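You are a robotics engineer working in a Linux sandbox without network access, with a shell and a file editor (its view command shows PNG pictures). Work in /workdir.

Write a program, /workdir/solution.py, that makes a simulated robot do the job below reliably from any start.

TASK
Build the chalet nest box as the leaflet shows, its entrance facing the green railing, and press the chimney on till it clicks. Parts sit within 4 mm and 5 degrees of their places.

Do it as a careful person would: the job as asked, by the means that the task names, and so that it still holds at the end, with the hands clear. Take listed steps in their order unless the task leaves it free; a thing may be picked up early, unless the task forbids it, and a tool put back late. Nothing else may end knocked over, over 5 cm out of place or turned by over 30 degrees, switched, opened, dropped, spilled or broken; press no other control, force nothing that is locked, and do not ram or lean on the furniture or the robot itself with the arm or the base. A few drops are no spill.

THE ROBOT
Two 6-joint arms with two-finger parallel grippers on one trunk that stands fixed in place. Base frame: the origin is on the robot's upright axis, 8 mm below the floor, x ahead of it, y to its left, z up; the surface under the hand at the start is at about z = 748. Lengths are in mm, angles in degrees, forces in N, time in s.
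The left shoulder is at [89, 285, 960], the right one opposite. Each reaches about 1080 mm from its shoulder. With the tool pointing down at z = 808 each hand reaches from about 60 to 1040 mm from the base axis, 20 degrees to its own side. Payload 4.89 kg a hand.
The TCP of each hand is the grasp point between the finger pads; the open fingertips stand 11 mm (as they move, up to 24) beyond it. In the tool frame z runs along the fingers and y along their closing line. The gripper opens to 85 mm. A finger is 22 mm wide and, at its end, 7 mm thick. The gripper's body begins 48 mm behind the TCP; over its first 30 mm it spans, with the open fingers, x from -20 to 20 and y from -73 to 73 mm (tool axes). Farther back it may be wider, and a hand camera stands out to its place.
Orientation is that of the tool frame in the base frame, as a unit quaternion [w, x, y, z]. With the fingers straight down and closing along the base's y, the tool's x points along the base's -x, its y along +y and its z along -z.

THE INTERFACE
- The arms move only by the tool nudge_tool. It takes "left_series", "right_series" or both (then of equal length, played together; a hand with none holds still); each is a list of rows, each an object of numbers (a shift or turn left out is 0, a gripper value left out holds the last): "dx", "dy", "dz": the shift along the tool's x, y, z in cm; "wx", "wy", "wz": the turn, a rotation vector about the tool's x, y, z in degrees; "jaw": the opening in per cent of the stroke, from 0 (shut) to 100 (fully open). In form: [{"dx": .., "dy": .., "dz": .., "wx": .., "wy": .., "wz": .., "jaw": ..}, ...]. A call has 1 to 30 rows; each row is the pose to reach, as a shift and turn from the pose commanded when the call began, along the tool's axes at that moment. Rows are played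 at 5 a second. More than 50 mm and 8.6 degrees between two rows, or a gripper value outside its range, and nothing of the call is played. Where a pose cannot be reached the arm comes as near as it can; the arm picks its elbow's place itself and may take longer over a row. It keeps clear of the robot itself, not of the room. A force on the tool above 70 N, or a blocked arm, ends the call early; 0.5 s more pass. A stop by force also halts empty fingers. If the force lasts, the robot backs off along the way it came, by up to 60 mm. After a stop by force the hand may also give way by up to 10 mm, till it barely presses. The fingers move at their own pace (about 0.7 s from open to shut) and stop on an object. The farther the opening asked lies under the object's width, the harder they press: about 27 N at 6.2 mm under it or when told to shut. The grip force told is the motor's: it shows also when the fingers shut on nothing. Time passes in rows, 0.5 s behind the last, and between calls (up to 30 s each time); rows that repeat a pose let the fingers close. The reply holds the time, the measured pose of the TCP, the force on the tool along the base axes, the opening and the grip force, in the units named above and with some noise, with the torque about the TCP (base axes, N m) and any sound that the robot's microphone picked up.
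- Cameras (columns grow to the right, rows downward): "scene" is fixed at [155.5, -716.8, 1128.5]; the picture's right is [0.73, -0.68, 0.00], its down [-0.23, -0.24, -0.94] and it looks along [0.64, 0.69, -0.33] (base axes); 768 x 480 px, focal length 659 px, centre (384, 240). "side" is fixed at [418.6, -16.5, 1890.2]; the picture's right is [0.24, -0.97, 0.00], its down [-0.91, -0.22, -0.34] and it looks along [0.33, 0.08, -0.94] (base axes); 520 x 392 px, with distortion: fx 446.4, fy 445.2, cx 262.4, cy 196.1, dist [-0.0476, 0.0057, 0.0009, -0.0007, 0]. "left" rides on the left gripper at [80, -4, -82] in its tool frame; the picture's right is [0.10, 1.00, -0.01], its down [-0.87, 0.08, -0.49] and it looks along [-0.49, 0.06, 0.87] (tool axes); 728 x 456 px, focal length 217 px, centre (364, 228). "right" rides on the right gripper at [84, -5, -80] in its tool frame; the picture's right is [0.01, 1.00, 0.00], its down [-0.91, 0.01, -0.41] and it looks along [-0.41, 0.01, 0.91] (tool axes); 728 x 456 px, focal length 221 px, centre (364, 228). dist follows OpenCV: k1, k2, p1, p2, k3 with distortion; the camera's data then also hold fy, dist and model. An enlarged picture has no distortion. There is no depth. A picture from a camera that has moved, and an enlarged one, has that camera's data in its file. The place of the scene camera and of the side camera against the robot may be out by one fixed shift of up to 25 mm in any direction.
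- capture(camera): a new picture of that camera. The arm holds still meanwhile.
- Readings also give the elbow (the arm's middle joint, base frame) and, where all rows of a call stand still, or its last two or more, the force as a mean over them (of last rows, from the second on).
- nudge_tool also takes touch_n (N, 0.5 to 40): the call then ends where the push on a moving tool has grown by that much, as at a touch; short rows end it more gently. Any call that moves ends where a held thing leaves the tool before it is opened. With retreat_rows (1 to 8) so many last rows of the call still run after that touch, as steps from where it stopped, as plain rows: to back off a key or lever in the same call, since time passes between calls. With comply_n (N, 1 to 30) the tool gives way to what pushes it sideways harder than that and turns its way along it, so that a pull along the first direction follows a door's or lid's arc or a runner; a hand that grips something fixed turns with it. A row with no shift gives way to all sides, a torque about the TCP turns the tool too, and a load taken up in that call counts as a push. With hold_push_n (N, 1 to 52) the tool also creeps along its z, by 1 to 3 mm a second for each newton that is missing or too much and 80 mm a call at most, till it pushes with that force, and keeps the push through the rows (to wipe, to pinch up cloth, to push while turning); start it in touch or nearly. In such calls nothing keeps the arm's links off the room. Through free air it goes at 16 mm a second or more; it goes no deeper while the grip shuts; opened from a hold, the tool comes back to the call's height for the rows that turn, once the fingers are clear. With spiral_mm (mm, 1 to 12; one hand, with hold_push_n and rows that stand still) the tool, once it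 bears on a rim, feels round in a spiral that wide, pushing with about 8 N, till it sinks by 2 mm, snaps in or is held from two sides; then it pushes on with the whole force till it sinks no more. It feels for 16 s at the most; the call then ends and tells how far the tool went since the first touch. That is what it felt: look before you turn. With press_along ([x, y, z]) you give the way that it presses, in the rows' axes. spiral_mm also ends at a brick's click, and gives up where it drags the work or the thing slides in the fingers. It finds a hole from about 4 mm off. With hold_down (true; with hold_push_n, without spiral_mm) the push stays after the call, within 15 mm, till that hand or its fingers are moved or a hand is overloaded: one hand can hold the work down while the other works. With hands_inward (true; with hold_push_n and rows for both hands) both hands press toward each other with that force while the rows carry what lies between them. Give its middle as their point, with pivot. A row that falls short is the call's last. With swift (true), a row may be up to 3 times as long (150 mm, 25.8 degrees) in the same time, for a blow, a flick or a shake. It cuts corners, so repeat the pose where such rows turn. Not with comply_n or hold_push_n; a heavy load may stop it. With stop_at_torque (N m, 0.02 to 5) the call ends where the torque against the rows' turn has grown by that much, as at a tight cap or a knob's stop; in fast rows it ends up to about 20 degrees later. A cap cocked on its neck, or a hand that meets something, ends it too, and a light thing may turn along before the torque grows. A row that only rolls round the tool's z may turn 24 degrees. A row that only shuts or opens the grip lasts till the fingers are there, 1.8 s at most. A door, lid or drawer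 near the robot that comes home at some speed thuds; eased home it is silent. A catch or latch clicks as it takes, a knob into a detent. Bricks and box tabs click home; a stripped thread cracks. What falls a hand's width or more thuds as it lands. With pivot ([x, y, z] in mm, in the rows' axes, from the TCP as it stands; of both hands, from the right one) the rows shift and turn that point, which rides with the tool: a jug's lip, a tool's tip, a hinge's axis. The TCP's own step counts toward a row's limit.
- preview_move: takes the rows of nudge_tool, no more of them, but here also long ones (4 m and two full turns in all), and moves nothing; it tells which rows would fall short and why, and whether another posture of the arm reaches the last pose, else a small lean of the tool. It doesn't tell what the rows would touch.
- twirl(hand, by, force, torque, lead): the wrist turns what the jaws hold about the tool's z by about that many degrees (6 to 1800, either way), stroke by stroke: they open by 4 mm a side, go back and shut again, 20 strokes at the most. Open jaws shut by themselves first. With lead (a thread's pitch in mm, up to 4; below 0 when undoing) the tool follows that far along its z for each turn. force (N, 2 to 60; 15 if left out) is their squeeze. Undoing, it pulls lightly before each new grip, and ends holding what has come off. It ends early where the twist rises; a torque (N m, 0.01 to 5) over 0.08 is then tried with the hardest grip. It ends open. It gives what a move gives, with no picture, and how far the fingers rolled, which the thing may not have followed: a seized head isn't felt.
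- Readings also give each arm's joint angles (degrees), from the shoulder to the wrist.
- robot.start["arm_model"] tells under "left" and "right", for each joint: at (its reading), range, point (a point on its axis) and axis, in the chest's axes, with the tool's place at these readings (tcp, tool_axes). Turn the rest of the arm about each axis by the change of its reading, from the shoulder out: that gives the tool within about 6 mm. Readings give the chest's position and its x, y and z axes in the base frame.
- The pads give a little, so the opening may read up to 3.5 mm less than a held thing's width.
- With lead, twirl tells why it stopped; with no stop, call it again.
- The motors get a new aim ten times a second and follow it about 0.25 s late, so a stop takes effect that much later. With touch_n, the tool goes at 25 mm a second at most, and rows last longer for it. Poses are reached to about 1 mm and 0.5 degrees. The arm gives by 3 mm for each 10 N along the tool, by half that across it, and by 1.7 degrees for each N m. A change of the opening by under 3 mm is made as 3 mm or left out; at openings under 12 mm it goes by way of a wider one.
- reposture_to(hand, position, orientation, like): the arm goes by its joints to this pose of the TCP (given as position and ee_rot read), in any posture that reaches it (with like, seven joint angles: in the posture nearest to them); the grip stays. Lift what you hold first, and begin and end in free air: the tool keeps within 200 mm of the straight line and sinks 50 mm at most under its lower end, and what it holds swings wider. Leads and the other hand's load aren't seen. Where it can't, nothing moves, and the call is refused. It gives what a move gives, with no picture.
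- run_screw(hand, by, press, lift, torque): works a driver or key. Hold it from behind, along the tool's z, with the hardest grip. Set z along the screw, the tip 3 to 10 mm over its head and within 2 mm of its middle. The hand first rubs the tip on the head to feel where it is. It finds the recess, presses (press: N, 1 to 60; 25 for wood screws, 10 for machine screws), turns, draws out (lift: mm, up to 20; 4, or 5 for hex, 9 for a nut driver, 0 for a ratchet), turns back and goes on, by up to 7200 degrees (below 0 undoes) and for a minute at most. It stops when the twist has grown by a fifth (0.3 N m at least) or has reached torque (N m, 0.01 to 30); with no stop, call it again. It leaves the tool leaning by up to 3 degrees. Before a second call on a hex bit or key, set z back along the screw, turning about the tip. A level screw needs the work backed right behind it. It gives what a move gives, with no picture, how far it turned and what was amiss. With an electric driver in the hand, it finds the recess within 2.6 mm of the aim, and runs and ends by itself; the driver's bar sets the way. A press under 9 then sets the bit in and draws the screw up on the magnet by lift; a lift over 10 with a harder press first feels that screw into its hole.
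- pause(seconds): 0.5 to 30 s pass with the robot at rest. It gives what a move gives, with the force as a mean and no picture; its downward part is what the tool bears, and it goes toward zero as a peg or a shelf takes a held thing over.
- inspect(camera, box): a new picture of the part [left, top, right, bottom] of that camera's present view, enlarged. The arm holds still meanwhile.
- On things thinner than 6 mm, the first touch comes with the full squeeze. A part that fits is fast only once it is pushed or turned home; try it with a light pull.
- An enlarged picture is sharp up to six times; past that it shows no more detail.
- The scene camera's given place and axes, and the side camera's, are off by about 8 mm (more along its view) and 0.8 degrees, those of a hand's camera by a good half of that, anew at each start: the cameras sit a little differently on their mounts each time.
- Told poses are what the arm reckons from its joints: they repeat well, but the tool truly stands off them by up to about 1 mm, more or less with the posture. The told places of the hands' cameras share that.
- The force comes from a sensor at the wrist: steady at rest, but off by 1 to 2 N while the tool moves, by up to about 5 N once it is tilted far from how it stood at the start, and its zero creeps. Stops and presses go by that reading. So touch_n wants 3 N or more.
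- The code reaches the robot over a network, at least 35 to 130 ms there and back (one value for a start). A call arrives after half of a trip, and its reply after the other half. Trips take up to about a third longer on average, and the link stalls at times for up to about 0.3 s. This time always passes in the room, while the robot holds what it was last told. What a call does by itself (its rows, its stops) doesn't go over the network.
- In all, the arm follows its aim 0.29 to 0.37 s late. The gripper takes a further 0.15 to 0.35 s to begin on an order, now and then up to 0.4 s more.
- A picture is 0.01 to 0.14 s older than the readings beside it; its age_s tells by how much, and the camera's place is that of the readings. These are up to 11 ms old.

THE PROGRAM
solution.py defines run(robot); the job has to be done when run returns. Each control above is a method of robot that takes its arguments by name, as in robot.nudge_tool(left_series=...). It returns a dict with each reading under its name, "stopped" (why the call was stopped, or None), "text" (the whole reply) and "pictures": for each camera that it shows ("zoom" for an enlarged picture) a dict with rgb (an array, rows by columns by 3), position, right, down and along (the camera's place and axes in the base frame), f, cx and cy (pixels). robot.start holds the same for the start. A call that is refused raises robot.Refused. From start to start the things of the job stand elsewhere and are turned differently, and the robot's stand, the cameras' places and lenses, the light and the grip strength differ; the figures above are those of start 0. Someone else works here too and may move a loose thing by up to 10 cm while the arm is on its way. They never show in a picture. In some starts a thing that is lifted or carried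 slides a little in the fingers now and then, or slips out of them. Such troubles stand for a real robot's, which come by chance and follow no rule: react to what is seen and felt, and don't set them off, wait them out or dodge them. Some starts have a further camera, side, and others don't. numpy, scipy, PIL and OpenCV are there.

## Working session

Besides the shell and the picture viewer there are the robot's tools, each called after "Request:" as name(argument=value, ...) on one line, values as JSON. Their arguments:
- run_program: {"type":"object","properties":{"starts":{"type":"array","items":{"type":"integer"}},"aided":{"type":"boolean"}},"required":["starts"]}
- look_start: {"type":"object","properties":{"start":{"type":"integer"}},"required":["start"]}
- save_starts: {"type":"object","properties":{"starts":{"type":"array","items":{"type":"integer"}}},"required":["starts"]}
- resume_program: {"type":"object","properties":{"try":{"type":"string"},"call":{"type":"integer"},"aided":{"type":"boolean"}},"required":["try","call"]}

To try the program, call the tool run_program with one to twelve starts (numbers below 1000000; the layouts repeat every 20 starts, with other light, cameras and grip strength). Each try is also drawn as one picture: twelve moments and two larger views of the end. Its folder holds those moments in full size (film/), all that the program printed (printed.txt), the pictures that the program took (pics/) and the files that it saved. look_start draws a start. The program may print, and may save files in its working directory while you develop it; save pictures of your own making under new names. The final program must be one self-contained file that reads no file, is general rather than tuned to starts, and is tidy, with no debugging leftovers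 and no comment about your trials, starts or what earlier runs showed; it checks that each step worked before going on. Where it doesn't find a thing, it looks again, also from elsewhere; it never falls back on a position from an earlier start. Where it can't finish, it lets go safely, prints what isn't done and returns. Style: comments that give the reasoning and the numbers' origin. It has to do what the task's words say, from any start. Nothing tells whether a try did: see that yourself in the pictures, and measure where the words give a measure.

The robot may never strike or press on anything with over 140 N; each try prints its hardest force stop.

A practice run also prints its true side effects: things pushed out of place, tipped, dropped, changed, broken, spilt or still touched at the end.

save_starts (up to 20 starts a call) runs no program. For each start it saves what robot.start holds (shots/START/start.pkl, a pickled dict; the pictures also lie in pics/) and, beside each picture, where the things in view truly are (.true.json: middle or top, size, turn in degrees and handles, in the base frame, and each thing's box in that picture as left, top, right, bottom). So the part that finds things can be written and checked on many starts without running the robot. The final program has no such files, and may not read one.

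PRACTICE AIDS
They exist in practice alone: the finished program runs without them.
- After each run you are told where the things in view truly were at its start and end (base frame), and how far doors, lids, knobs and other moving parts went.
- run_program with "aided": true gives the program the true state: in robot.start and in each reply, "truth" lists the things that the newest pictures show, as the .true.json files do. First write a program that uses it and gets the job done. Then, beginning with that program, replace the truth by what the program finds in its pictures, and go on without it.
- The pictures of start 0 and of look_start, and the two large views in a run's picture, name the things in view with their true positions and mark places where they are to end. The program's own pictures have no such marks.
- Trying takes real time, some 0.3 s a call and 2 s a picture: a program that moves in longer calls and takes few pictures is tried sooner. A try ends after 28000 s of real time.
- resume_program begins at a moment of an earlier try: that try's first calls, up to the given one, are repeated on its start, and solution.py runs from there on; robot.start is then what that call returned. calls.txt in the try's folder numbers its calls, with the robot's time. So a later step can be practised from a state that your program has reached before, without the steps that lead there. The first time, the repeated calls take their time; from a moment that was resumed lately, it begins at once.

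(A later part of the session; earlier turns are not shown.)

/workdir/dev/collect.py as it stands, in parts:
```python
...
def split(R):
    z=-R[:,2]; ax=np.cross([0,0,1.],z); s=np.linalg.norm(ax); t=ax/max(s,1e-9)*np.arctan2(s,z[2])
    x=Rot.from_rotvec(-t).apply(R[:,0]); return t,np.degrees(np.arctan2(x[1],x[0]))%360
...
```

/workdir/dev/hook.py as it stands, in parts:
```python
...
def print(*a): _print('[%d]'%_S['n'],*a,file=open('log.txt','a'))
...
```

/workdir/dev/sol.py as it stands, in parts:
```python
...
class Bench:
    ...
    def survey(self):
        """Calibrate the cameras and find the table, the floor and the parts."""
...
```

Request:
run_program(starts=[2,3,4,6,8,10,11,14], aided=true)

```text
start 2: the program ran to its end; ended at 637 s after 421 calls; force stops 0; side effects: none; picture: runs/018_start2/film.png
truly, at the start (base frame, mm): nest box floor middle [735.0, 60.0, 766.0], turned -94.0 degrees; long log middle [601.0, 86.0, 759.0], turned -100.0 degrees; long log middle [942.0, 237.0, 759.0], turned 81.0 degrees; short log middle [678.0, 265.0, 759.0], turned -25.0 degrees; short log middle [689.0, -134.0, 759.0], turned -23.0 degrees; long log middle [821.0, 300.0, 759.0], turned -28.0 degrees; long log middle [656.0, -260.0, 759.0], turned 167.0 degrees; short log middle [799.0, -185.0, 759.0], turned -106.0 degrees; short log middle [1069.0, 270.0, 759.0], turned -157.0 degrees; long log middle [790.0, 381.0, 759.0], turned 167.0 degrees; long log middle [831.0, -247.0, 759.0], turned 81.0 degrees; entrance gable middle [680.0, -175.0, 770.0], turned -23.0 degrees; plain gable middle [653.0, -68.0, 770.0], turned 4.0 degrees; ridge beam middle [817.0, 467.0, 762.0], turned -27.0 degrees; roof board middle [1016.0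, 502.0, 750.0], turned -128.0 degrees; roof board middle [620.0, -380.0, 750.0], turned 93.0 degrees
truly, at the end (base frame, mm): nest box floor middle [735.0, 60.0, 766.0], turned -94.0 degrees; long log middle [754.0, 116.0, 869.0], turned -4.0 degrees; long log middle [754.0, 116.0, 828.0], turned -4.0 degrees; short log middle [679.0, 64.0, 807.0], turned -94.0 degrees; short log middle [821.0, 54.0, 849.0], turned -94.0 degrees; long log middle [755.0, 116.0, 786.0], turned -4.0 degrees; long log middle [746.0, 2.0, 828.0], turned 176.0 degrees; short log middle [821.0, 54.0, 807.0], turned -94.0 degrees; short log middle [680.0, 64.0, 849.0], turned 86.0 degrees; long log middle [746.0, 2.0, 786.0], turned 176.0 degrees; long log middle [746.0, 2.0, 869.0], turned -4.0 degrees; entrance gable middle [679.0, 64.0, 901.0], turned 86.0 degrees; plain gable middle [820.0, 55.0, 901.0], turned -94.0 degrees; ridge beam middle [750.0, 59.0, 940.0], turned -4.0 degrees; roof board middle [755.0, 127.0, 904.0], turned 86.0 degrees; roof board middle [745.0, -8.0, 904.0], turned -94.0 degrees

start 3: the program ran to its end; ended at 663 s after 525 calls; force stops 0; side effects: none; picture: runs/018_start3/film.png
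truly, at the start (base frame, mm): nest box floor middle [745.0, 118.0, 772.0], turned -74.0 degrees; long log middle [849.0, -56.0, 766.0], turned -75.0 degrees; long log middle [900.0, -43.0, 766.0], turned -63.0 degrees; short log middle [590.0, 479.0, 766.0], turned -163.0 degrees; short log middle [562.0, 239.0, 766.0], turned -166.0 degrees; long log middle [683.0, 362.0, 766.0], turned 23.0 degrees; long log middle [695.0, -162.0, 766.0], turned 35.0 degrees; short log middle [799.0, 590.0, 766.0], turned -97.0 degrees; short log middle [929.0, -255.0, 766.0], turned 129.0 degrees; long log middle [714.0, -83.0, 766.0], turned 28.0 degrees; long log middle [627.0, 303.0, 766.0], turned 15.0 degrees; entrance gable middle [697.0, -28.0, 776.0], turned -174.0 degrees; plain gable middle [597.0, 434.0, 776.0], turned 25.0 degrees; ridge beam middle [800.0, 349.0, 768.0], turned -101.0 degrees; roof board middle [507.0, 596.0, 758.0], turned 122.0 degrees; roof board middle [684.0, -278.0, 758.0], turned -57.0 degrees
truly, at the end (base frame, mm): nest box floor middle [745.0, 118.0, 772.0], turned -74.0 degrees; long log middle [773.0, 72.0, 866.0], turned -164.0 degrees; long log middle [744.0, 171.0, 866.0], turned -164.0 degrees; short log middle [820.0, 139.0, 847.0], turned -74.0 degrees; short log middle [697.0, 104.0, 809.0], turned 106.0 degrees; long log middle [772.0, 72.0, 791.0], turned 16.0 degrees; long log middle [773.0, 72.0, 828.0], turned 16.0 degrees; short log middle [820.0, 139.0, 809.0], turned 106.0 degrees; short log middle [697.0, 104.0, 847.0], turned -74.0 degrees; long log middle [744.0, 171.0, 828.0], turned 16.0 degrees; long log middle [743.0, 172.0, 791.0], turned 16.0 degrees; entrance gable middle [697.0, 104.0, 894.0], turned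 106.0 degrees; plain gable middle [820.0, 139.0, 894.0], turned -74.0 degrees; ridge beam middle [759.0, 121.0, 930.0], turned -164.0 degrees; roof board middle [741.0, 181.0, 897.0], turned 106.0 degrees; roof board middle [775.0, 62.0, 897.0], turned -74.0 degrees

start 4: the program ran to its end; ended at 561 s after 407 calls; force stops 0; side effects: nb roof1 is still touched; picture: runs/018_start4/film.png
truly, at the start (base frame, mm): nest box floor middle [594.0, 20.0, 763.0], turned 170.0 degrees; long log middle [721.0, -211.0, 756.0], turned -83.0 degrees; long log middle [845.0, 201.0, 756.0], turned 85.0 degrees; short log middle [768.0, -84.0, 756.0], turned -25.0 degrees; short log middle [623.0, 177.0, 756.0], turned -16.0 degrees; long log middle [637.0, 251.0, 756.0], turned -13.0 degrees; long log middle [697.0, 291.0, 756.0], turned -16.0 degrees; short log middle [596.0, -159.0, 756.0], turned -2.0 degrees; short log middle [800.0, -436.0, 756.0], turned -27.0 degrees; long log middle [663.0, 374.0, 756.0], turned -18.0 degrees; long log middle [809.0, 431.0, 756.0], turned -1.0 degrees; entrance gable middle [773.0, -194.0, 767.0], turned -94.0 degrees; plain gable middle [479.0, -268.0, 767.0], turned -27.0 degrees; ridge beam middle [809.0, 261.0, 759.0], turned -101.0 degrees; roof board middle [558.0, 488.0, 747.0], turned -83.0 degrees; roof board middle [582.0, -430.0, 747.0], turned -54.0 degrees
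truly, at the end (base frame, mm): nest box floor middle [594.0, 20.0, 763.0], turned 170.0 degrees; long log middle [647.0, -5.0, 865.0], turned -100.0 degrees; long log middle [536.0, 15.0, 865.0], turned 80.0 degrees; short log middle [604.0, 74.0, 845.0], turned -10.0 degrees; short log middle [578.0, -64.0, 845.0], turned -10.0 degrees; long log middle [647.0, -5.0, 824.0], turned -100.0 degrees; long log middle [536.0, 15.0, 824.0], turned -100.0 degrees; short log middle [578.0, -64.0, 804.0], turned -10.0 degrees; short log middle [604.0, 74.0, 804.0], turned -10.0 degrees; long log middle [647.0, -5.0, 783.0], turned -100.0 degrees; long log middle [536.0, 15.0, 783.0], turned -100.0 degrees; entrance gable middle [604.0, 74.0, 896.0], turned 170.0 degrees; plain gable middle [579.0, -64.0, 896.0], turned 170.0 degrees; ridge beam middle [591.0, 6.0, 936.0], turned 80.0 degrees; roof board middle [558.0, 488.0, 747.0], turned -83.0 degrees; roof board middle [582.0, -431.0, 822.0], turned -54.0 degrees

start 6: the program ran to its end; ended at 1866 s after 1630 calls; force stops 0; side effects: none; picture: runs/018_start6/film.png
truly, at the start (base frame, mm): nest box floor middle [502.0, -48.0, 775.0], turned -89.0 degrees; long log middle [769.0, 11.0, 768.0], turned 179.0 degrees; long log middle [747.0, 113.0, 768.0], turned -4.0 degrees; short log middle [592.0, 266.0, 768.0], turned -16.0 degrees; short log middle [614.0, 208.0, 768.0], turned -8.0 degrees; long log middle [842.0, -544.0, 768.0], turned 157.0 degrees; long log middle [729.0, -331.0, 768.0], turned -103.0 degrees; short log middle [482.0, -194.0, 768.0], turned -9.0 degrees; short log middle [666.0, 154.0, 768.0], turned 4.0 degrees; long log middle [587.0, -309.0, 768.0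], turned 177.0 degrees; long log middle [684.0, 277.0, 768.0], turned -13.0 degrees; entrance gable middle [744.0, -111.0, 779.0], turned -116.0 degrees; plain gable middle [786.0, -325.0, 779.0], turned -95.0 degrees; ridge beam middle [901.0, 239.0, 771.0], turned 101.0 degrees; roof board middle [646.0, 437.0, 759.0], turned -44.0 degrees; roof board middle [572.0, -500.0, 759.0], turned 1.0 degrees
truly, at the end (base frame, mm): nest box floor middle [502.0, -48.0, 775.0], turned -89.0 degrees; long log middle [520.0, -107.0, 840.0], turned -179.0 degrees; long log middle [518.0, 12.0, 840.0], turned 1.0 degrees; short log middle [592.0, -46.0, 861.0], turned -89.0 degrees; short log middle [445.0, -48.0, 818.0], turned -89.0 degrees; long log middle [517.0, 12.0, 796.0], turned -179.0 degrees; long log middle [518.0, 12.0, 883.0], turned -179.0 degrees; short log middle [592.0, -46.0, 818.0], turned 91.0 degrees; short log middle [445.0, -48.0, 861.0], turned -89.0 degrees; long log middle [519.0, -106.0, 796.0], turned -179.0 degrees; long log middle [520.0, -106.0, 883.0], turned 1.0 degrees; entrance gable middle [446.0, -48.0, 915.0], turned -89.0 degrees; plain gable middle [592.0, -46.0, 915.0], turned -89.0 degrees; ridge beam middle [519.0, -47.0, 957.0], turned -179.0 degrees; roof board middle [520.0, -117.0, 918.0], turned -89.0 degrees; roof board middle [518.0, 24.0, 918.0], turned 91.0 degrees

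start 8: the program ran to its end; ended at 580 s after 413 calls; force stops 0; side effects: none; picture: runs/018_start8/film.png
truly, at the start (base frame, mm): nest box floor middle [817.0, 159.0, 774.0], turned -156.0 degrees; long log middle [556.0, 339.0, 768.0], turned 9.0 degrees; long log middle [678.0, 248.0, 768.0], turned 21.0 degrees; short log middle [773.0, -29.0, 768.0], turned 1.0 degrees; short log middle [903.0, -61.0, 768.0], turned 101.0 degrees; long log middle [749.0, -71.0, 768.0], turned 9.0 degrees; long log middle [721.0, 345.0, 768.0], turned -146.0 degrees; short log middle [956.0, -98.0, 768.0], turned 99.0 degrees; short log middle [863.0, 549.0, 768.0], turned -163.0 degrees; long log middle [610.0, 65.0, 768.0], turned 120.0 degrees; long log middle [1065.0, -266.0, 768.0], turned 70.0 degrees; entrance gable middle [818.0, 410.0, 777.0], turned -67.0 degrees; plain gable middle [575.0, 437.0, 777.0], turned -152.0 degrees; ridge beam middle [732.0, -141.0, 770.0], turned -165.0 degrees; roof board middle [585.0, 605.0, 759.0], turned 102.0 degrees; roof board middle [842.0, -222.0, 759.0], turned 95.0 degrees
truly, at the end (base frame, mm): nest box floor middle [816.0, 159.0, 774.0], turned -156.0 degrees; long log middle [773.0, 124.0, 793.0], turned -67.0 degrees; long log middle [871.0, 167.0, 871.0], turned -66.0 degrees; short log middle [848.0, 85.0, 812.0], turned 23.0 degrees; short log middle [795.0, 206.0, 851.0], turned 24.0 degrees; long log middle [871.0, 167.0, 832.0], turned -66.0 degrees; long log middle [871.0, 166.0, 793.0], turned 114.0 degrees; short log middle [848.0, 85.0, 851.0], turned 24.0 degrees; short log middle [796.0, 206.0, 812.0], turned -157.0 degrees; long log middle [773.0, 124.0, 832.0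], turned 113.0 degrees; long log middle [773.0, 124.0, 871.0], turned 114.0 degrees; entrance gable middle [795.0, 206.0, 900.0], turned 24.0 degrees; plain gable middle [848.0, 85.0, 900.0], turned -156.0 degrees; ridge beam middle [821.0, 145.0, 937.0], turned 114.0 degrees; roof board middle [585.0, 605.0, 759.0], turned 102.0 degrees; roof board middle [879.0, 171.0, 903.0], turned 23.0 degrees

start 10: the program ran to its end; ended at 573 s after 407 calls; force stops 0; side effects: none; picture: runs/018_start10/film.png
truly, at the start (base frame, mm): nest box floor middle [747.0, 70.0, 766.0], turned -1.0 degrees; long log middle [775.0, 404.0, 760.0], turned -16.0 degrees; long log middle [869.0, -255.0, 760.0], turned -97.0 degrees; short log middle [693.0, -82.0, 760.0], turned -5.0 degrees; short log middle [580.0, -132.0, 760.0], turned 179.0 degrees; long log middle [783.0, 296.0, 760.0], turned 8.0 degrees; long log middle [776.0, 259.0, 760.0], turned 4.0 degrees; short log middle [623.0, -297.0, 760.0], turned 145.0 degrees; short log middle [758.0, 367.0, 760.0], turned 162.0 degrees; long log middle [750.0, 510.0, 760.0], turned -1.0 degrees; long log middle [750.0, 467.0, 760.0], turned 0.0 degrees; entrance gable middle [807.0, -203.0, 770.0], turned -79.0 degrees; plain gable middle [661.0, -208.0, 770.0], turned 8.0 degrees; ridge beam middle [995.0, 331.0, 763.0], turned 110.0 degrees; roof board middle [722.0, 624.0, 752.0], turned 68.0 degrees; roof board middle [780.0, -452.0, 752.0], turned -145.0 degrees
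truly, at the end (base frame, mm): nest box floor middle [747.0, 70.0, 766.0], turned -1.0 degrees; long log middle [800.0, 84.0, 786.0], turned -91.0 degrees; long log middle [695.0, 85.0, 824.0], turned -91.0 degrees; short log middle [749.0, 150.0, 843.0], turned -1.0 degrees; short log middle [746.0, 20.0, 843.0], turned 179.0 degrees; long log middle [801.0, 84.0, 862.0], turned -91.0 degrees; long log middle [695.0, 86.0, 862.0], turned -91.0 degrees; short log middle [746.0, 20.0, 805.0], turned 179.0 degrees; short log middle [748.0, 150.0, 805.0], turned 179.0 degrees; long log middle [800.0, 84.0, 824.0], turned -91.0 degrees; long log middle [694.0, 86.0, 786.0], turned -91.0 degrees; entrance gable middle [747.0, 20.0, 891.0], turned -1.0 degrees; plain gable middle [750.0, 150.0, 891.0], turned -1.0 degrees; ridge beam middle [748.0, 85.0, 928.0], turned 89.0 degrees; roof board middle [722.0, 624.0, 752.0], turned 68.0 degrees; roof board middle [686.0, 87.0, 894.0], turned 179.0 degrees

start 11: the program ran to its end; ended at 638 s after 436 calls; force stops 0; side effects: nb roof0 is still touched; picture: runs/018_start11/film.png
truly, at the start (base frame, mm): nest box floor middle [734.0, 41.0, 771.0], turned 7.0 degrees; long log middle [544.0, 11.0, 765.0], turned 56.0 degrees; long log middle [660.0, 230.0, 765.0], turned 5.0 degrees; short log middle [642.0, 433.0, 765.0], turned 178.0 degrees; short log middle [787.0, 282.0, 765.0], turned 88.0 degrees; long log middle [633.0, 269.0, 765.0], turned 7.0 degrees; long log middle [792.0, -200.0, 765.0], turned -72.0 degrees; short log middle [889.0, -195.0, 765.0], turned -79.0 degrees; short log middle [617.0, -257.0, 765.0], turned -9.0 degrees; long log middle [653.0, 377.0, 765.0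], turned -4.0 degrees; long log middle [1033.0, -180.0, 765.0], turned 16.0 degrees; entrance gable middle [839.0, -163.0, 775.0], turned -72.0 degrees; plain gable middle [620.0, 172.0, 775.0], turned 19.0 degrees; ridge beam middle [575.0, 315.0, 767.0], turned 6.0 degrees; roof board middle [616.0, 537.0, 755.0], turned -98.0 degrees; roof board middle [666.0, -399.0, 755.0], turned 105.0 degrees
truly, at the end (base frame, mm): nest box floor middle [734.0, 41.0, 771.0], turned 7.0 degrees; long log middle [790.0, 65.0, 834.0], turned -83.0 degrees; long log middle [790.0, 64.0, 875.0], turned -83.0 degrees; short log middle [724.0, 128.0, 813.0], turned -173.0 degrees; short log middle [742.0, -13.0, 854.0], turned -173.0 degrees; long log middle [675.0, 50.0, 792.0], turned -83.0 degrees; long log middle [676.0, 50.0, 875.0], turned 97.0 degrees; short log middle [724.0, 128.0, 855.0], turned 7.0 degrees; short log middle [742.0, -13.0, 813.0], turned 7.0 degrees; long log middle [790.0, 64.0, 792.0], turned -83.0 degrees; long log middle [676.0, 51.0, 834.0], turned 97.0 degrees; entrance gable middle [743.0, -14.0, 907.0], turned 7.0 degrees; plain gable middle [724.0, 128.0, 907.0], turned 7.0 degrees; ridge beam middle [733.0, 57.0, 947.0], turned -83.0 degrees; roof board middle [616.0, 537.0, 829.0], turned -98.0 degrees; roof board middle [666.0, 49.0, 910.0], turned -173.0 degrees

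start 14: the program ran to its end; ended at 863 s after 613 calls; force stops 0; side effects: none; picture: runs/018_start14/film.png
truly, at the start (base frame, mm): nest box floor middle [765.0, -1.0, 772.0], turned -172.0 degrees; long log middle [577.0, 178.0, 766.0], turned -167.0 degrees; long log middle [605.0, 67.0, 766.0], turned -75.0 degrees; short log middle [930.0, -337.0, 766.0], turned 30.0 degrees; short log middle [709.0, -216.0, 766.0], turned 19.0 degrees; long log middle [689.0, -174.0, 766.0], turned -169.0 degrees; long log middle [666.0, 279.0, 766.0], turned 0.0 degrees; short log middle [674.0, -515.0, 766.0], turned -28.0 degrees; short log middle [612.0, 231.0, 766.0], turned 7.0 degrees; long log middle [887.0, -222.0, 766.0], turned 94.0 degrees; long log middle [436.0, 362.0, 766.0], turned 17.0 degrees; entrance gable middle [817.0, -209.0, 776.0], turned -100.0 degrees; plain gable middle [650.0, 321.0, 776.0], turned -173.0 degrees; ridge beam middle [904.0, 353.0, 769.0], turned -168.0 degrees; roof board middle [796.0, 486.0, 758.0], turned 111.0 degrees; roof board middle [660.0, -381.0, 758.0], turned -89.0 degrees
truly, at the end (base frame, mm): nest box floor middle [765.0, -1.0, 772.0], turned -172.0 degrees; long log middle [713.0, -22.0, 831.0], turned 98.0 degrees; long log middle [820.0, -7.0, 792.0], turned -82.0 degrees; short log middle [776.0, -81.0, 811.0], turned 8.0 degrees; short log middle [775.0, -81.0, 850.0], turned 8.0 degrees; long log middle [819.0, -7.0, 870.0], turned -82.0 degrees; long log middle [713.0, -23.0, 870.0], turned 98.0 degrees; short log middle [757.0, 51.0, 811.0], turned 8.0 degrees; short log middle [757.0, 51.0, 850.0], turned 8.0 degrees; long log middle [820.0, -8.0, 831.0], turned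 98.0 degrees; long log middle [714.0, -23.0, 792.0], turned -82.0 degrees; entrance gable middle [756.0, 51.0, 899.0], turned -172.0 degrees; plain gable middle [776.0, -81.0, 899.0], turned -171.0 degrees; ridge beam middle [766.0, -15.0, 937.0], turned 98.0 degrees; roof board middle [703.0, -25.0, 902.0], turned -172.0 degrees; roof board middle [829.0, -7.0, 902.0], turned 8.0 degrees
```

```bash
cd /workdir; python dev/sm.py 018 | head -150
```

```text
== 018_start2 scale 1.038 min sight 0.72 meas 0.65 box 0.49 conf 0.70 downs 16 maxcost 165.0
   [165] PICK short log [1068.8 270.4 759.7] left cost 90 pitch -35 lean 0 gap 27 [ 8. -0. 41.5]
   [172] the short log slipped out of the fingers
   [180] stock: missing [] new [('short log', ([1070.4, 270.6, 759. ]), (1.0))] gone []
   [244] PICK long log [601.2 86.8 759.9] left cost 165 pitch -0 lean 16 gap 41 [20.8 0. 52. ]
   [353] PICK roof board [ 620. -380.2 750.3] right cost 37 pitch -0 lean 0 gap 27 [ 0. -6.2 34.4]
   [362] the roof board slipped out of the fingers
   [370] stock: missing [] new [('roof board', ([ 662.7, -256.9, 751. ]), (1.0))] gone []
   [419] !! ['heard: snap']
   [421] The nest box is built.
== 018_start3 scale 0.944 min sight 0.55 meas 0.52 box 0.46 conf 0.66 downs 28 maxcost 114.0
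   [100] PICK short log [799.7 590.1 766.3] left cost 16 pitch -0 lean 0 gap 25 [ 0. -0. 38.2]
   [118] down [-0.3 -0.8 8.5 -0.4 -0.1 0.1] aim [0. 0. 0.] F [-2.4 -0.1 5.8] [ True True]
   [309] PICK ridge beam [800.1 349.2 768.7] left cost 13 pitch -0 lean 0 gap 25 [-0. 0. 33.4]
   [326] down [ 0.3 -0.7 7.8 -0.3 -0.1 -0.1] aim [0. 0. 0.] F [-1.4 0.4 5.9] [ True True]
   [338] PICK roof board [506.7 597. 757.8] left cost 37 pitch -12 lean 0 gap 25 [17.1 -5.7 35.2]
   [345] the roof board slipped out of the fingers
   [353] stock: missing [] new [('roof board', ([504.6, 598. , 757.1]), (1.0))] gone []
   [374] PICK roof board [ 684. -277.4 757.7] right cost 19 pitch -0 lean 0 gap 25 [-0. -5.7 33.4]
   [396] GET_AT
   [402] the chimney had to be pushed free
   [410] stock: missing [] new [('chimney', ([1049.5, -79.5, 763.9]), (1.0))] gone []
   [410] PICK chimney [1049.5 -79.5 763.9] right cost 114 pitch -45 lean 0 gap 42 [ 0. 9.4 43.1]
   [427] down [ 0. -0.3 10.8 -0.6 0. -0.3] aim [0. 0. 0.] F [ 2.8 -2.9 8.2] [ True True]
   [434] down [ 0. -0.5 11.2 -0.4 -0.2 0.1] aim [0.4 0.8 0. ] F [ 3.3 -1.8 8.3] [ True True]
   [441] down [ 0.3 0.2 11.1 -0.4 -0.2 0.2] aim [-1.2 0.4 0. ] F [ 3. -2. 8.2] [ True True]
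   [448] down [ 0.3 0.1 11. -0.1 0. -0.2] aim [-0. -2. 0.] F [ 3.2 -2.2 7. ] [ True True]
   [455] down [ 0.1 -0.4 11.1 -0.4 0. -0.3] aim [0.4 2. 0. ] F [ 3.1 -2.2 7.1] [ True True]
   [462] down [-0.1 0.1 11.1 -0.3 -0. -0. ] aim [-1.6 -0.8 0. ] F [ 1.9 -0.9 8.6] [ True True]
   [469] down [ 0. -0.1 10.9 -0.3 0.1 0.2] aim [ 1.6 -0.4 0. ] F [ 3.3 -1.5 7.3] [ True True]
   [476] down [ 0.2 0.2 11.3 -0.3 -0.1 -0.2] aim [-1.6 1.2 0. ] F [ 2.8 -2. 8.6] [ True True]
   [483] down [-0.4 -0.1 11.1 -0.2 -0. 0.3] aim [2. 0.4 0. ] F [ 2.9 -2.1 8.9] [ True True]
   [490] down [ 0.3 -0.2 10.7 -0.5 -0. -0.1] aim [-0.4 -2.4 0. ] F [ 3.4 -2. 7.4] [ True True]
   [491] SET_ASIDE
   [523] !! ['heard: snap']
   [525] The nest box is built.
== 018_start4 scale 1.028 min sight 0.68 meas 0.62 box 0.52 conf 0.71 downs 16 maxcost 1036.0
   [121] PICK long log [697.6 290. 757.4] left cost 18 pitch -0 lean 0 gap 26 [-0. 0. 39.4]
   [143] confirm 0.76 [-1.8 0.3 -3.2 -0. 2. -0.2] box 0.65 NOT BUILT
   [143] PICK long log [535.5 14. 823. ] left cost 27 pitch -0 lean 0 gap 26 [ 0. -0. 39.4]
   [150] the long log slipped out of the fingers
   [160] stock: missing [] new [] gone []
   [160] PICK long log [637.3 250.9 757.4] left cost 20 pitch -0 lean 0 gap 26 [ 0. -0. 39.4]
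   [179] down [-0.3 -0.3 10.8 0. -0.1 0.1] aim [0. 0. 0.] F [-1.5 0.4 7.1] [ True True]
   [301] PICK plain gable [ 478.3 -270.2 767.7] right cost 16 pitch -0 lean 0 gap 26 [ 0. -0. 55.9]
   [308] the plain gable slipped out of the fingers
   [316] stock: missing [] new [('plain gable', ([ 488.5, -242.9, 743.3]), (0.0))] gone []
   [316] PICK plain gable [ 488.5 -242.9 743.3] right cost 1036 pitch 0 lean 0 gap 73 [ 0. 14.8 30.6]
   [323] HAND_OVER
   [331] SET_ASIDE
   [360] PICK ridge beam [810. 260.9 760. ] left cost 20 pitch -0 lean 0 gap 26 [-0. 0. 34.3]
   [378] down [ 0.9 -0.9 8.1 -0. -0.7 -0.2] aim [0. 0. 0.] F [0. 0.4 5. ] [False True]
   [387] down [ 0.5 -0. 4.7 -0.1 -0.4 -0.4] aim [-0. -0. 0.] F [-0.7 0.9 8.1] [ True True]
   [399] PICK roof board [ 582.3 -432.2 748.3] right cost 30 pitch -0 lean 0 gap 26 [-0. -6.2 34.3]
   [407] the right hand finds no free way
   [407] the right hand finds no free way
   [407] the right hand finds no free way
   [407] the right hand finds no free way
   [407] the right hand finds no free way
   [407] the right hand finds no free way
   [407] the right hand finds no free way
   [407] the right hand finds no free way
   [407] the right hand finds no free way
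   [407] the right hand finds no free way
   [407] the right hand finds no free way
   [407] the right hand finds no free way
   [407] the right hand finds no free way
   [407] the right hand finds no free way
   [407] the right hand finds no free way
   [407] the right hand finds no free way
   [407] not finished: the roof board could not be set in
== 018_start6 scale 1.077 min sight 0.40 meas 0.23 box 0.47 conf 0.77 downs 146 maxcost 72.0
   [78] PICK short log [ 452.4 -189.1 768.1] right cost 20 pitch -0 lean 0 gap 27 [ 0. -0. 40.1]
   [90] SET_ASIDE
   [120] PICK short log [446.1 142.6 768.2] left cost 24 pitch -0 lean 0 gap 27 [-0. 0. 40.1]
   [138] down [0.1 0.7 9.9 0.2 0.5 0.3] aim [0. 0. 0.] F [-0.8 -0.6 5.2] [ True False]
   [147] down [ 0.3 0.1 9.9 0.1 0.2 -0.1] aim [-0.4 -0.4 0.4] F [ 0.6 -1.1 6. ] [ True False]
   [154] down [0.2 0. 9.9 0.1 0.3 0.1] aim [-0.8 0. 0. ] F [-0.6 -0.8 5.4] [ True False]
   [161] down [ 0.3 -0.2 9.7 0.1 0.4 0.1] aim [0.4 0.8 0. ] F [-0.5 -1.1 5.7] [ True False]
   [170] down [ 0.3 -0.1 9.5 0.2 0.1 0.2] aim [-0.4 1.2 -0.4] F [-1.1 -0.8 5.1] [ True False]
   [179] down [-0.4 0.4 9.6 0.1 0.2 0.3] aim [ 0.8 -0.4 0.4] F [-0.5 -0.6 5.9] [ True False]
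   [186] down [-0.5 -0. 9.6 0.1 0.6 0.1] aim [-1.2 0.8 0. ] F [-0.3 -0.8 5.4] [ True False]
   [195] down [ 0.1 0.3 9.7 -0. 0.2 0.1] aim [-0.8 -0.8 0.4] F [-0.9 -0.7 5.6] [ True False]
   [204] down [ 0.2 -0.3 10. -0.1 0.2 0.2] aim [-0.8 1.6 -0.4] F [-1.4 -0.4 5.2] [ True False]
   [211] down [-0.2 0.6 10.2 -0.1 0.4 0.1] aim [-1.2 0. 0.4] F [-1.2 -0.3 5.3] [ True False]
   [212] SET_ASIDE
   [218] PICK short log [446.1 142.6 768.2] left cost 24 pitch -0 lean 0 gap 27 [-0. 0. 40.1]
   [236] down [-0. 1. 9.9 0.1 0.6 0.4] aim [0. 0. 0.] F [-0.9 -0.9 5.6] [ True False]
   [243] down [ 0. -0.5 9.8 -0. -0.3 -0.3] aim [0.4 0. 0.4] F [-0.4 -1. 4.8] [ True False]
   [250] down [-0.5 0.2 10.2 -0. 0.3 0.1] aim [-0.8 0.4 0. ] F [-0.7 -1.6 5.9] [ True False]
   [257] down [ 0.3 -0.2 10.4 -0. -0.1 -0. ] aim [-0.4 0. 0.4] F [-0.7 -1. 4.9] [ True False]
   [266] down [ 0.5 0.2 10. 0. 0.1 -0.2] aim [ 0.4 0.8 -0.4] F [-2. -0.8 5.5] [ True False]
   [273] down [-0.2 0.5 9.6 -0. 0.5 -0.1] aim [0.4 0.4 0. ] F [-1. -0.6 4.7] [ True False]
   [280] down [-0.2 0.5 9.6 0.1 0.2 0. ] aim [-0.8 0. 0.4] F [-0.3 -0.7 5.4] [ True False]
   [287] down [-0.1 -0.8 18.9 -0.1 0.2 0. ] aim [-0.4 1.6 -0.4] F [-2.2 0.1 3.6] [ True False]
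   [294] down [0.4 0.5 9.2 0.1 0.2 0. ] aim [0.8 0. 0. ] F [-0.9 -0.6 5.3] [ True False]
   [303] down [ 0.5 -0. 10.8 0.1 -0. 0. ] aim [ 0.8 -0.4 0.4] F [-1.7 0.5 6.9] [ True True]
   [304] SET_ASIDE
   [310] PICK short log [446.1 142.6 768.2] left cost 24 pitch -0 lean 0 gap 27 [-0. 0. 40.1]
   [326] down [-0.8 0.1 9.7 0. 0.5 0.3] aim [0. 0. 0.] F [-0.6 -1. 5.9] [ True False]
   [333] down [ 0.7 -0.2 9.2 0.1 -0.1 -0.1] aim [0.4 0. 0. ] F [-0.9 0. 4.2] [ True False]
   [340] down [ 0.3 -0.1 9.5 0.1 0.1 -0. ] aim [-0. 0.8 0. ] F [-0.1 -1. 5.8] [ True False]
   [347] down [-0.1 -0. 9.8 0.1 0.1 -0.1] aim [-0. -0.8 0.4] F [ 0.5 -1.3 5.7] [ True False]
   [356] down [ 0.1 -0.3 9.7 0. 0.2 -0.2] aim [-0.4 0.8 -0.4] F [-1.1 -0.9 5.1] [ True False]
   [365] down [ 0.2 0.2 10.1 0.1 0.1 0. ] aim [ 0.8 -0.8 0.4] F [ 0.6 -2. 5.5] [ True False]
   [374] down [-0.1 -0.2 9.3 -0.1 0.4 -0.2] aim [ 0.8 0.8 -0.4] F [-1.1 -0.3 5.5] [ True False]
   [381] down [-0.2 0. 9.3 0.1 0.3 0.2] aim [-0.4 -0.4 0.4] F [-1.3 -0.2 5.7] [ True False]
   [388] down [ 0.2 0.2 9.4 -0. 0.4 0.1] aim [-0.8 0.4 0. ] F [-0.9 -0.6 5.4] [ True False]
   [395] down [-0.3 0.1 9.9 0.1 -0. 0. ] aim [1.2 0.4 0. ] F [-0.9 -0.4 5.1] [ True False]
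   [396] SET_ASIDE
   [402] PICK short log [446.1 142.6 768.2] left cost 24 pitch -0 lean 0 gap 27 [-0. 0. 40.1]
   [418] down [0.1 0.8 9.3 0. 0.4 0.2] aim [0. 0. 0.] F [-1. -1.3 5.3] [ True False]
   [425] down [-0.4 0. 9.6 0. 0.1 0.1] aim [-0.4 0. 0. ] F [-0.1 -0.5 4.3] [ True False]
   [432] down [ 0.7 0.3 10.2 0.1 -0.2 -0.3] aim [ 0.4 -0.4 0.4] F [-0.4 -1.7 5.7] [ True False]
   [441] down [ 0.2 0.3 9.5 0.1 -0. -0.2] aim [-0. -0.8 0.4] F [ 0.7 -1.4 5.6] [ True False]
   [450] down [0.3 0.1 9.1 0.1 0.4 0.2] aim [ 0.4 1.2 -0.4] F [-1.1 -0.6 5.6] [ True False]
   [459] down [ 0.8 -0.3 9.7 -0.3 0.2 0.3] aim [-0.4 1.2 -0.4] F [-2.6 -0.2 5.4] [ True False]
   [468] down [ 0.2 -0.2 9.9 -0. 0.5 0.1] aim [-0.4 1.2 -0.4] F [-4. -0.8 5.5] [ True False]
   [477] down [ 0.1 0.3 10.2 0. 0.3 0.1] aim [-0.4 -0.4 0.4] F [ 0.4 -1.6 5.4] [ True True]
   [484] down [ 0.5 0.2 10.7 0. -0.3 0.1] aim [ 1.2 -0.4 0.4] F [-1.5 0.8 6.4] [ True True]
   [491] down [ 0.1 0.4 9.7 0.3 0.3 -0.2] aim [-0. -0.8 0.4] F [ 1. -2.2 5.2] [ True False]
   [492] SET_ASIDE
   [498] PICK short log [446.1 142.6 768.2] left cost 24 pitch -0 lean 0 gap 27 [-0. 0. 40.1]
   [514] down [0.3 0. 9.6 0. 0.4 0. ] aim [0. 0. 0.] F [-1. -0.9 5.7] [ True False]
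   [521] down [-0.9 0.2 9.8 0. -0. -0.1] aim [-0.4 0.4 0. ] F [ 0. -0.4 6.4] [ True False]
   [528] down [ 0.5 -0.1 10. 0. 0.2 -0. ] aim [-0.4 -0.4 0. ] F [-0.5 -0.8 5.8] [ True False]
   [535] down [-0.1 0.4 9.5 0.1 0.2 0.2] aim [-0.8 -0.4 0.4] F [-0.3 -1.6 5.9] [ True False]
   [544] down [ 0.2 0. 9.5 -0. 0.3 0.1] aim [-0. 0.8 -0.4] F [-0.5 -1.2 6.1] [ True False]
   [551] down [ 0.3 0.6 10.2 0.1 0.3 -0.1] aim [-0. -0.8 0.4] F [-0.7 -0.4 5.7] [ True False]
   [558] down [ 0.3 0.2 9.4 -0. 0.3 -0.2] aim [-0. -0.8 0.4] F [-0.6 0. 6. ] [ True False]
   [567] down [ 0.5 0. 9.8 -0. 0.3 0.3] aim [-0.4 0.8 -0.4] F [-0.6 -0.8 5.7] [ True False]
   [574] down [ 0.5 -0.4 10.2 -0. 0.5 -0. ] aim [ 0.8 -0.4 0. ] F [-0.5 -1.1 5.8] [ True False]
   [583] down [ 0.1 0.5 10.1 0.1 0.2 -0. ] aim [-0.4 -0.8 0.4] F [-0.6 -1. 5.2] [ True False]
   [584] SET_ASIDE
   [590] PICK short log [446.1 142.6 768.2] left cost 24 pitch -0 lean 0 gap 27 [-0. 0. 40.1]
   [606] down [-0. 0.2 9.4 0. 0. -0. ] aim [0. 0. 0.] F [ 0. -2.3 6.1] [ True False]
   [613] down [0.3 0.5 9.2 0. 0.5 0.5] aim [-0.4 -0.4 0. ] F [-0.6 -0.4 5.6] [ True False]
   [622] down [-0.1 0.3 9.2 -0. 0.6 -0. ] aim [0.8 0.4 0. ] F [-0.4 -1.3 5.7] [ True False]
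   [629] down [ 0.2 0.1 10. 0.1 0.4 0.1] aim [-0.8 0.4 0. ] F [ 0.4 -1.8 6.1] [ True False]
   [636] down [0.3 0.8 9.9 0.1 0.2 0.2] aim [ 0.4 -0.8 0.4] F [-0.7 -0.1 6. ] [ True False]
   [643] down [ 0.2 -0.1 19.3 0.3 0.4 0.2] aim [-0. 1.6 -0.4] F [-2.1 -0.2 4.6] [ True False]
   [650] down [ 0.3 0.3 10.4 0.1 0. -0.1] aim [-1.2 0. 0. ] F [-0.5 -0.3 6.4] [ True False]
   [659] down [ 0.3 0.2 10.5 -0.2 -0.1 -0.2] aim [-0.8 -0.8 0.4] F [ 0. -1.9 5.8] [ True False]
   [666] down [-0.5 0.3 9.6 0.2 0.7 -0.3] aim [1.2 0.4 0. ] F [-0.6 -0.9 5.7] [ True False]
   [673] down [-0.2 0.3 9.1 0.2 0.2 -0.3] aim [1.2 0.4 0. ] F [ 0.7 -1. 4.7] [ True False]
   [674] SET_ASIDE
   [680] PICK short log [446.1 142.6 768.2] left cost 24 pitch -0 lean 0 gap 27 [-0. 0. 40.1]
   [696] down [-0.1 0.4 9.4 0. 0.4 0.2] aim [0. 0. 0.] F [-0.8 -0.5 5.7] [ True False]
   [703] down [-0.3 0.7 9.8 0. 0.4 0.2] aim [ 0.4 -0.4 0. ] F [-0.5 -0.7 5.8] [ True False]
   [710] down [ 0.1 0.3 10.2 0.1 0.2 -0.2] aim [-0.8 -0.4 0. ] F [ 0.5 -1.7 6. ] [ True True]Traceback (most recent call last):
  File "/workdir/dev/sm.py", line 17, in <module>
    print('  ',re.sub(r' +',' ',l).replace('array','').replace('np.float64','').replace('; going on from there','')[:230])
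    ~~~~~^^^^^^^^^^^^^^^^^^^^^^^^^^^^^^^^^^^^^^^^^^^^^^^^^^^^^^^^^^^^^^^^^^^^^^^^^^^^^^^^^^^^^^^^^^^^^^^^^^^^^^^^^^^^^^^^^
BrokenPipeError: [Errno 32] Broken pipe
```

```bash
cd /workdir && cat > dev/sm.py <<'E'
import sys,glob,re,numpy as np
for d in sorted([x for a in sys.argv[1:] for x in glob.glob('runs/'+(a.replace('_','_start') if '_' in a else a+'_*'))],key=lambda d:(d[5:8],int(d.split('start')[1]))):
    try: L=open(d+'/log.txt').read().split('\n')
    except OSError: print(d,'no log'); continue
    g=lambda p:[float(m) for l in L for m in re.findall(p,l)] or [9]
    print('==',d[5:],'scale',g(r'scale (\S+)')[0],'min sight %.2f meas %.2f box %.2f conf %.2f'%(min(g(r'sight True (\S+)')),min(g(r'meas.*sup (\S+)')),min(g(r'box (0\S+)')),min(g(r'confirm (\S+)'))),'downs',sum(' down [' in l for l in L),'maxcost %d'%max(g(r'cost (\d+)')),'snap'*sum('snap' in l for l in L),'BUILT'*any('is built' in l for l in L))
    last=''; O=[]
    for l in L:
        l=re.sub(r' +',' ',l).replace('array','').replace('np.float64','').replace('; going on from there','').replace('[ ','[').replace('(','').replace(')','').replace("'",'')
        if 'PICK' in l:
            l=last=l.split(' gap')[0].replace(' pitch -0','').replace(' lean 0','')
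            if float(re.search(r'cost (\d+)',l)[1])<200: continue
        elif ' down [' in l:
            z=float(l.split('down [')[1].split()[2])
            if z<2.2: continue
            if O and ' rim ' in O[-1] and not last: O[-1]+=' %.0f'%z; continue
            l=l.split()[0]+' '+' '.join(last.split()[2:4])+' rim %.0f'%z; last=''
        elif not l or re.search(r'sight True|picked d|meas floor|survey.*missing \[\]|PRESS_CH|END cpu|is built|heard: snap\]',l) or ('confirm' in l and 'NOT' not in l): continue
        if last and last!=l: O.append(last)
        last=''
        if not O or O[-1].split()[1:]!=l.split()[1:]: O.append(l[:200])
    for l in O if len(O)<24 else O[:18]+['...']+O[-4:]: print('  ',l)
E
python dev/sm.py 018_8 018_10 018_11 018_14; sed -n 16,50p runs/018_start6/log.txt | cut -c1-150; grep -n "confirm\|SET_AS" runs/018_start6/log.txt | sed -n 14,22p | cut -c1-120
```

```text
== 018_start8 scale 0.97 min sight 0.76 meas 0.58 box 0.54 conf 0.71 downs 15 maxcost 156  
   [312] ridge beam rim 8
   [326] PICK roof board [842.9 -222.4 759.1] left cost 136 pitch -45
   [349] GET_AT
   [349] no hand can get at the roof board
   [357] stock: missing [] new [] gone []
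   [357] GET_AT
   [357] no hand can get at the roof board
   [365] stock: missing [] new [] gone []
   [365] GET_AT
   [365] no hand can get at the roof board
   [373] stock: missing [] new [] gone []
   [373] GET_AT
   [373] no hand can get at the roof board
   [381] stock: missing [] new [] gone []
   [381] GET_AT
   [381] no hand can get at the roof board
   [389] stock: missing [] new [] gone []
   [389] GET_AT
   ...
   [405] GET_AT
   [405] no hand can get at the roof board
   [413] stock: missing [] new [] gone []
   [413] not finished: the roof board could not be set in
== 018_start10 scale 0.957 min sight 0.53 meas 0.45 box 0.58 conf 0.47 downs 14 maxcost 63  
   [318] PICK roof board [780.2 -452. 751.4] right cost 20
   [342] GET_AT
   [342] no hand can get at the roof board
   [351] stock: missing [] new [] gone []
   [351] GET_AT
   [351] no hand can get at the roof board
   [359] stock: missing [] new [] gone []
   [359] GET_AT
   [359] no hand can get at the roof board
   [367] stock: missing [] new [] gone []
   [367] GET_AT
   [367] no hand can get at the roof board
   [375] stock: missing [] new [] gone []
   [375] GET_AT
   [375] no hand can get at the roof board
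   [383] stock: missing [] new [] gone []
   [383] GET_AT
   [383] no hand can get at the roof board
   ...
   [399] GET_AT
   [399] no hand can get at the roof board
   [407] stock: missing [] new [] gone []
   [407] not finished: the roof board could not be set in
== 018_start11 scale 1.045 min sight 0.72 meas 0.64 box 0.45 conf 0.69 downs 15 maxcost 102  
   [36] survey scale 1.045 table [705. 53.6 745.3 8.2] leaflet [201. 7.5 0.6] missing [long log, entrance gable] [[-2.2, -3.4, 5.9, 0.2, 0.4, -0.2], [-0.5, -0.1, -1.1, -0.4, -0.1, -0.1], [-18.3, 2.5, -9.
   [53] stock: missing [] new [entrance gable, [839.4, -162.8, 776.3], 1.0, long log, [1079.4, -539.5, 764.8], 1.0] gone []
   [228] PICK long log [1079.4 -539.5 764.8] right cost 82 pitch -24
   [230] sight False 0.00 0.03 0.04
   [232] the long log was not to be had where it had been
   [242] stock: missing [] new [long log, [693.9, -456.5, 772.7], 1.0] gone []
   [242] PICK long log [693.9 -456.5 772.7] right cost 30
   [245] sight False 0.00 0.29 0.17
   [247] the long log was not to be had where it had been
   [255] stock: missing [long log] new [] gone []
   [272] stock: missing [] new [long log, [660.1, 229.7, 764.3], 1.0] gone []
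   [293] PICK long log [792.3 -199.1 764.3] right cost 48
   [301] the long log slipped out of the fingers
   [310] stock: missing [] new [long log, [791.8, -199.4, 764. ], 1.0] gone []
   [394] ridge beam rim 8
   [428] PICK roof board [616.9 536.7 755.4] left cost 102 pitch 45
   [436] the left hand finds no free way
   [436] not finished: the roof board could not be set in
== 018_start14 scale 0.978 min sight 0.53 meas 0.49 box 0.43 conf 0.16 downs 26 maxcost 1014 snap BUILT
   [57] PICK long log [689.2 -174.7 766.1] right cost 21
   [66] the long log slipped out of the fingers
   [75] confirm 0.16 [3.6 -1.2 -7.2 0. -3.7 -0. ] box 0.54 NOT BUILT
   [75] stock: missing [short log, long log] new [] gone [short log, [709. , -217.1, 766.1]]
   [92] stock: missing [short log, long log] new [] gone []
   [117] long log rim 17 21 17 21 21 21 21 21 20 15
   [197] SET_ASIDE
   [220] stock: missing [long log] new [short log, [709.1, -217.2, 766.3], 1.0] gone []
   [220] PICK long log [604.9 66.9 766.1] left cost 26
   [232] something lies on the place of the long log
   [245] confirm 0.17 [0.8 -0.7 5.7 0.1 -2.7 -0.3] box 0.62 NOT BUILT
   [245] stock: missing [] new [long log, [792.2, -141. , 769.5], 0.3] gone []
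   [415] PICK long log [792.2 -141. 769.5] right cost 1014 pitch 0
   [423] HAND_OVER
   [511] PICK roof board [659.9 -381.8 757.3] right cost 1001
   [519] SET_ASIDE
   [547] PICK roof board [796. 485.6 757.2] left cost 64 pitch -24
   [554] the roof board slipped out of the fingers
   [562] stock: missing [] new [roof board, [797.9, 485.4, 757.4], 1.0] gone []
[73]   down [-0.6 -0.1 -0.4 -0.1  0.2  0. ] aim [0. 0. 0.] F [-0.9 -1.   6.9] [ True  True]
[78]   confirm 0.78 [ 0.6 -0.2  0.1 -0.2  0.1  0.2] box 0.64 
[78] PICK short log [ 452.4 -189.1  768.1] right cost 20 pitch -0 lean 0 gap 27 [ 0.  -0.  40.1]
[80]   sight True 0.41 0.25 0.32
[82]   sight True 0.42 0.27 0.25
[85]   picked d [ 0.5  0.4 -0.1  0.  -0.   0.2] gap 15.2 sup 0.25
[88]   meas floor [0.3 0.8 0.7 0.1] held [-0. -0.  0.  0.  0.  0.] sup 0.30 box 0.66
[90]   meas floor [-0.1  0.   0.1 -0. ] held [-0. -0.  0.  0.  0.  0.] sup 0.23 box 0.65
[90] SET_ASIDE
[94]   meas floor [-0.  0.  0.  0.] held [-0. -0.  0.  0.  0.  0.] sup 0.29 box 0.65
[97] PICK short log [614.8 207.8 768.1] left cost 21 pitch -0 lean 0 gap 27 [ 0.  -0.  40.1]
[101]   sight True 0.87 0.38 0.39
[103]   sight True 0.86 0.35 0.40
[106]   picked d [ 0.6  0.1 -0.3 -0.   0.   0.1] gap 15.2 sup 0.40
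[109]   meas floor [-0.1 -0.4 -0.5 -0. ] held [ 0.4 -0.6  0.5 -0.  -0.1  0. ] sup 0.73 box 0.64
[112]   meas floor [-0.3 -0.1 -0.2  0. ] held [ 0.2 -0.   0.  -0.  -0.1  0. ] sup 0.74 box 0.57
[115]   down [ 0.2  0.1 -0.3 -0.1 -0.   0. ] aim [0. 0. 0.] F [-0.6  1.1  6.7] [ True  True]
[120]   confirm 0.78 [-0.2 -0.1 -0.1  0.2  0.3  0.2] box 0.55 
[120] PICK short log [446.1 142.6 768.2] left cost 24 pitch -0 lean 0 gap 27 [-0.   0.  40.1]
[122]   sight True 0.40 0.33 0.36
[124]   sight True 0.43 0.34 0.31
[127]   picked d [ 0.4  0.5  0.1 -0.  -0.  -0.1] gap 15.2 sup 0.31
[130]   meas floor [-0.4 -0.1 -0.  -0. ] held [-0.8  0.4 -0.2  0.   0.2  0. ] sup 0.34 box 0.69
[133]   meas floor [ 0.1 -0.   0.1 -0. ] held [ 0.5 -0.2  0.4  0.   0.   0. ] sup 0.38 box 0.66
[138]   down [0.1 0.7 9.9 0.2 0.5 0.3] aim [0. 0. 0.] F [-0.8 -0.6  5.2] [ True False]
[142]   meas floor [-0.2 -0.1 -0.2 -0. ] held [-0.3  0.2 -0.1  0.   0.5  0. ] sup 0.39 box 0.67
[147]   down [ 0.3  0.1  9.9  0.1  0.2 -0.1] aim [-0.4 -0.4  0.4] F [ 0.6 -1.1  6. ] [ True False]
[151]   meas floor [0.  0.1 0.1 0. ] held [-0.3 -0.   0.2  0.   0.6  0. ] sup 0.40 box 0.66
[154]   down [0.2 0.  9.9 0.1 0.3 0.1] aim [-0.8  0.   0. ] F [-0.6 -0.8  5.4] [ True False]
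[158]   meas floor [ 0.1  0.1 -0.1  0. ] held [ 0.  -0.  -0.1  0.   0.1  0. ] sup 0.41 box 0.68
[161]   down [ 0.3 -0.2  9.7  0.1  0.4  0.1] aim [0.4 0.8 0. ] F [-0.5 -1.1  5.7] [ True False]
[165]   meas floor [-0.3  0.   0.  -0. ] held [-0.1  0.1  0.2  0.   0.5  0. ] sup 0.39 box 0.65
[170]   down [ 0.3 -0.1  9.5  0.2  0.1  0.2] aim [-0.4  1.2 -0.4] F [-1.1 -0.8  5.1] [ True False]
[174]   meas floor [ 0.  -0.1 -0.2 -0.1] held [-0.5 -0.2 -0.2  0.   1.2  0. ] sup 0.38 box 0.65
[179]   down [-0.4  0.4  9.6  0.1  0.2  0.3] aim [ 0.8 -0.4  0.4] F [-0.5 -0.6  5.9] [ True False]
302:[1040] SET_ASIDE
329:[1130] SET_ASIDE
356:[1224] SET_ASIDE
383:[1318] SET_ASIDE
396:[1357]   confirm 0.84 [ 0.1  0.1 -0.1  0.1  0.2  0.2] box 0.71 
404:[1379]   confirm 0.80 [-0.4 -0.  -0.9 -0.1  0.   0.2] box 0.58 
412:[1401]   confirm 0.81 [-0.2  0.   0.  -0.2  0.   0.1] box 0.54 
420:[1422]   confirm 0.86 [-0.1  0.1  0.1 -0.   0.2  0. ] box 0.59 
428:[1443]   confirm 0.82 [ 0.1 -0.  -0.2  0.2  0.1 -0. ] box 0.64 
```

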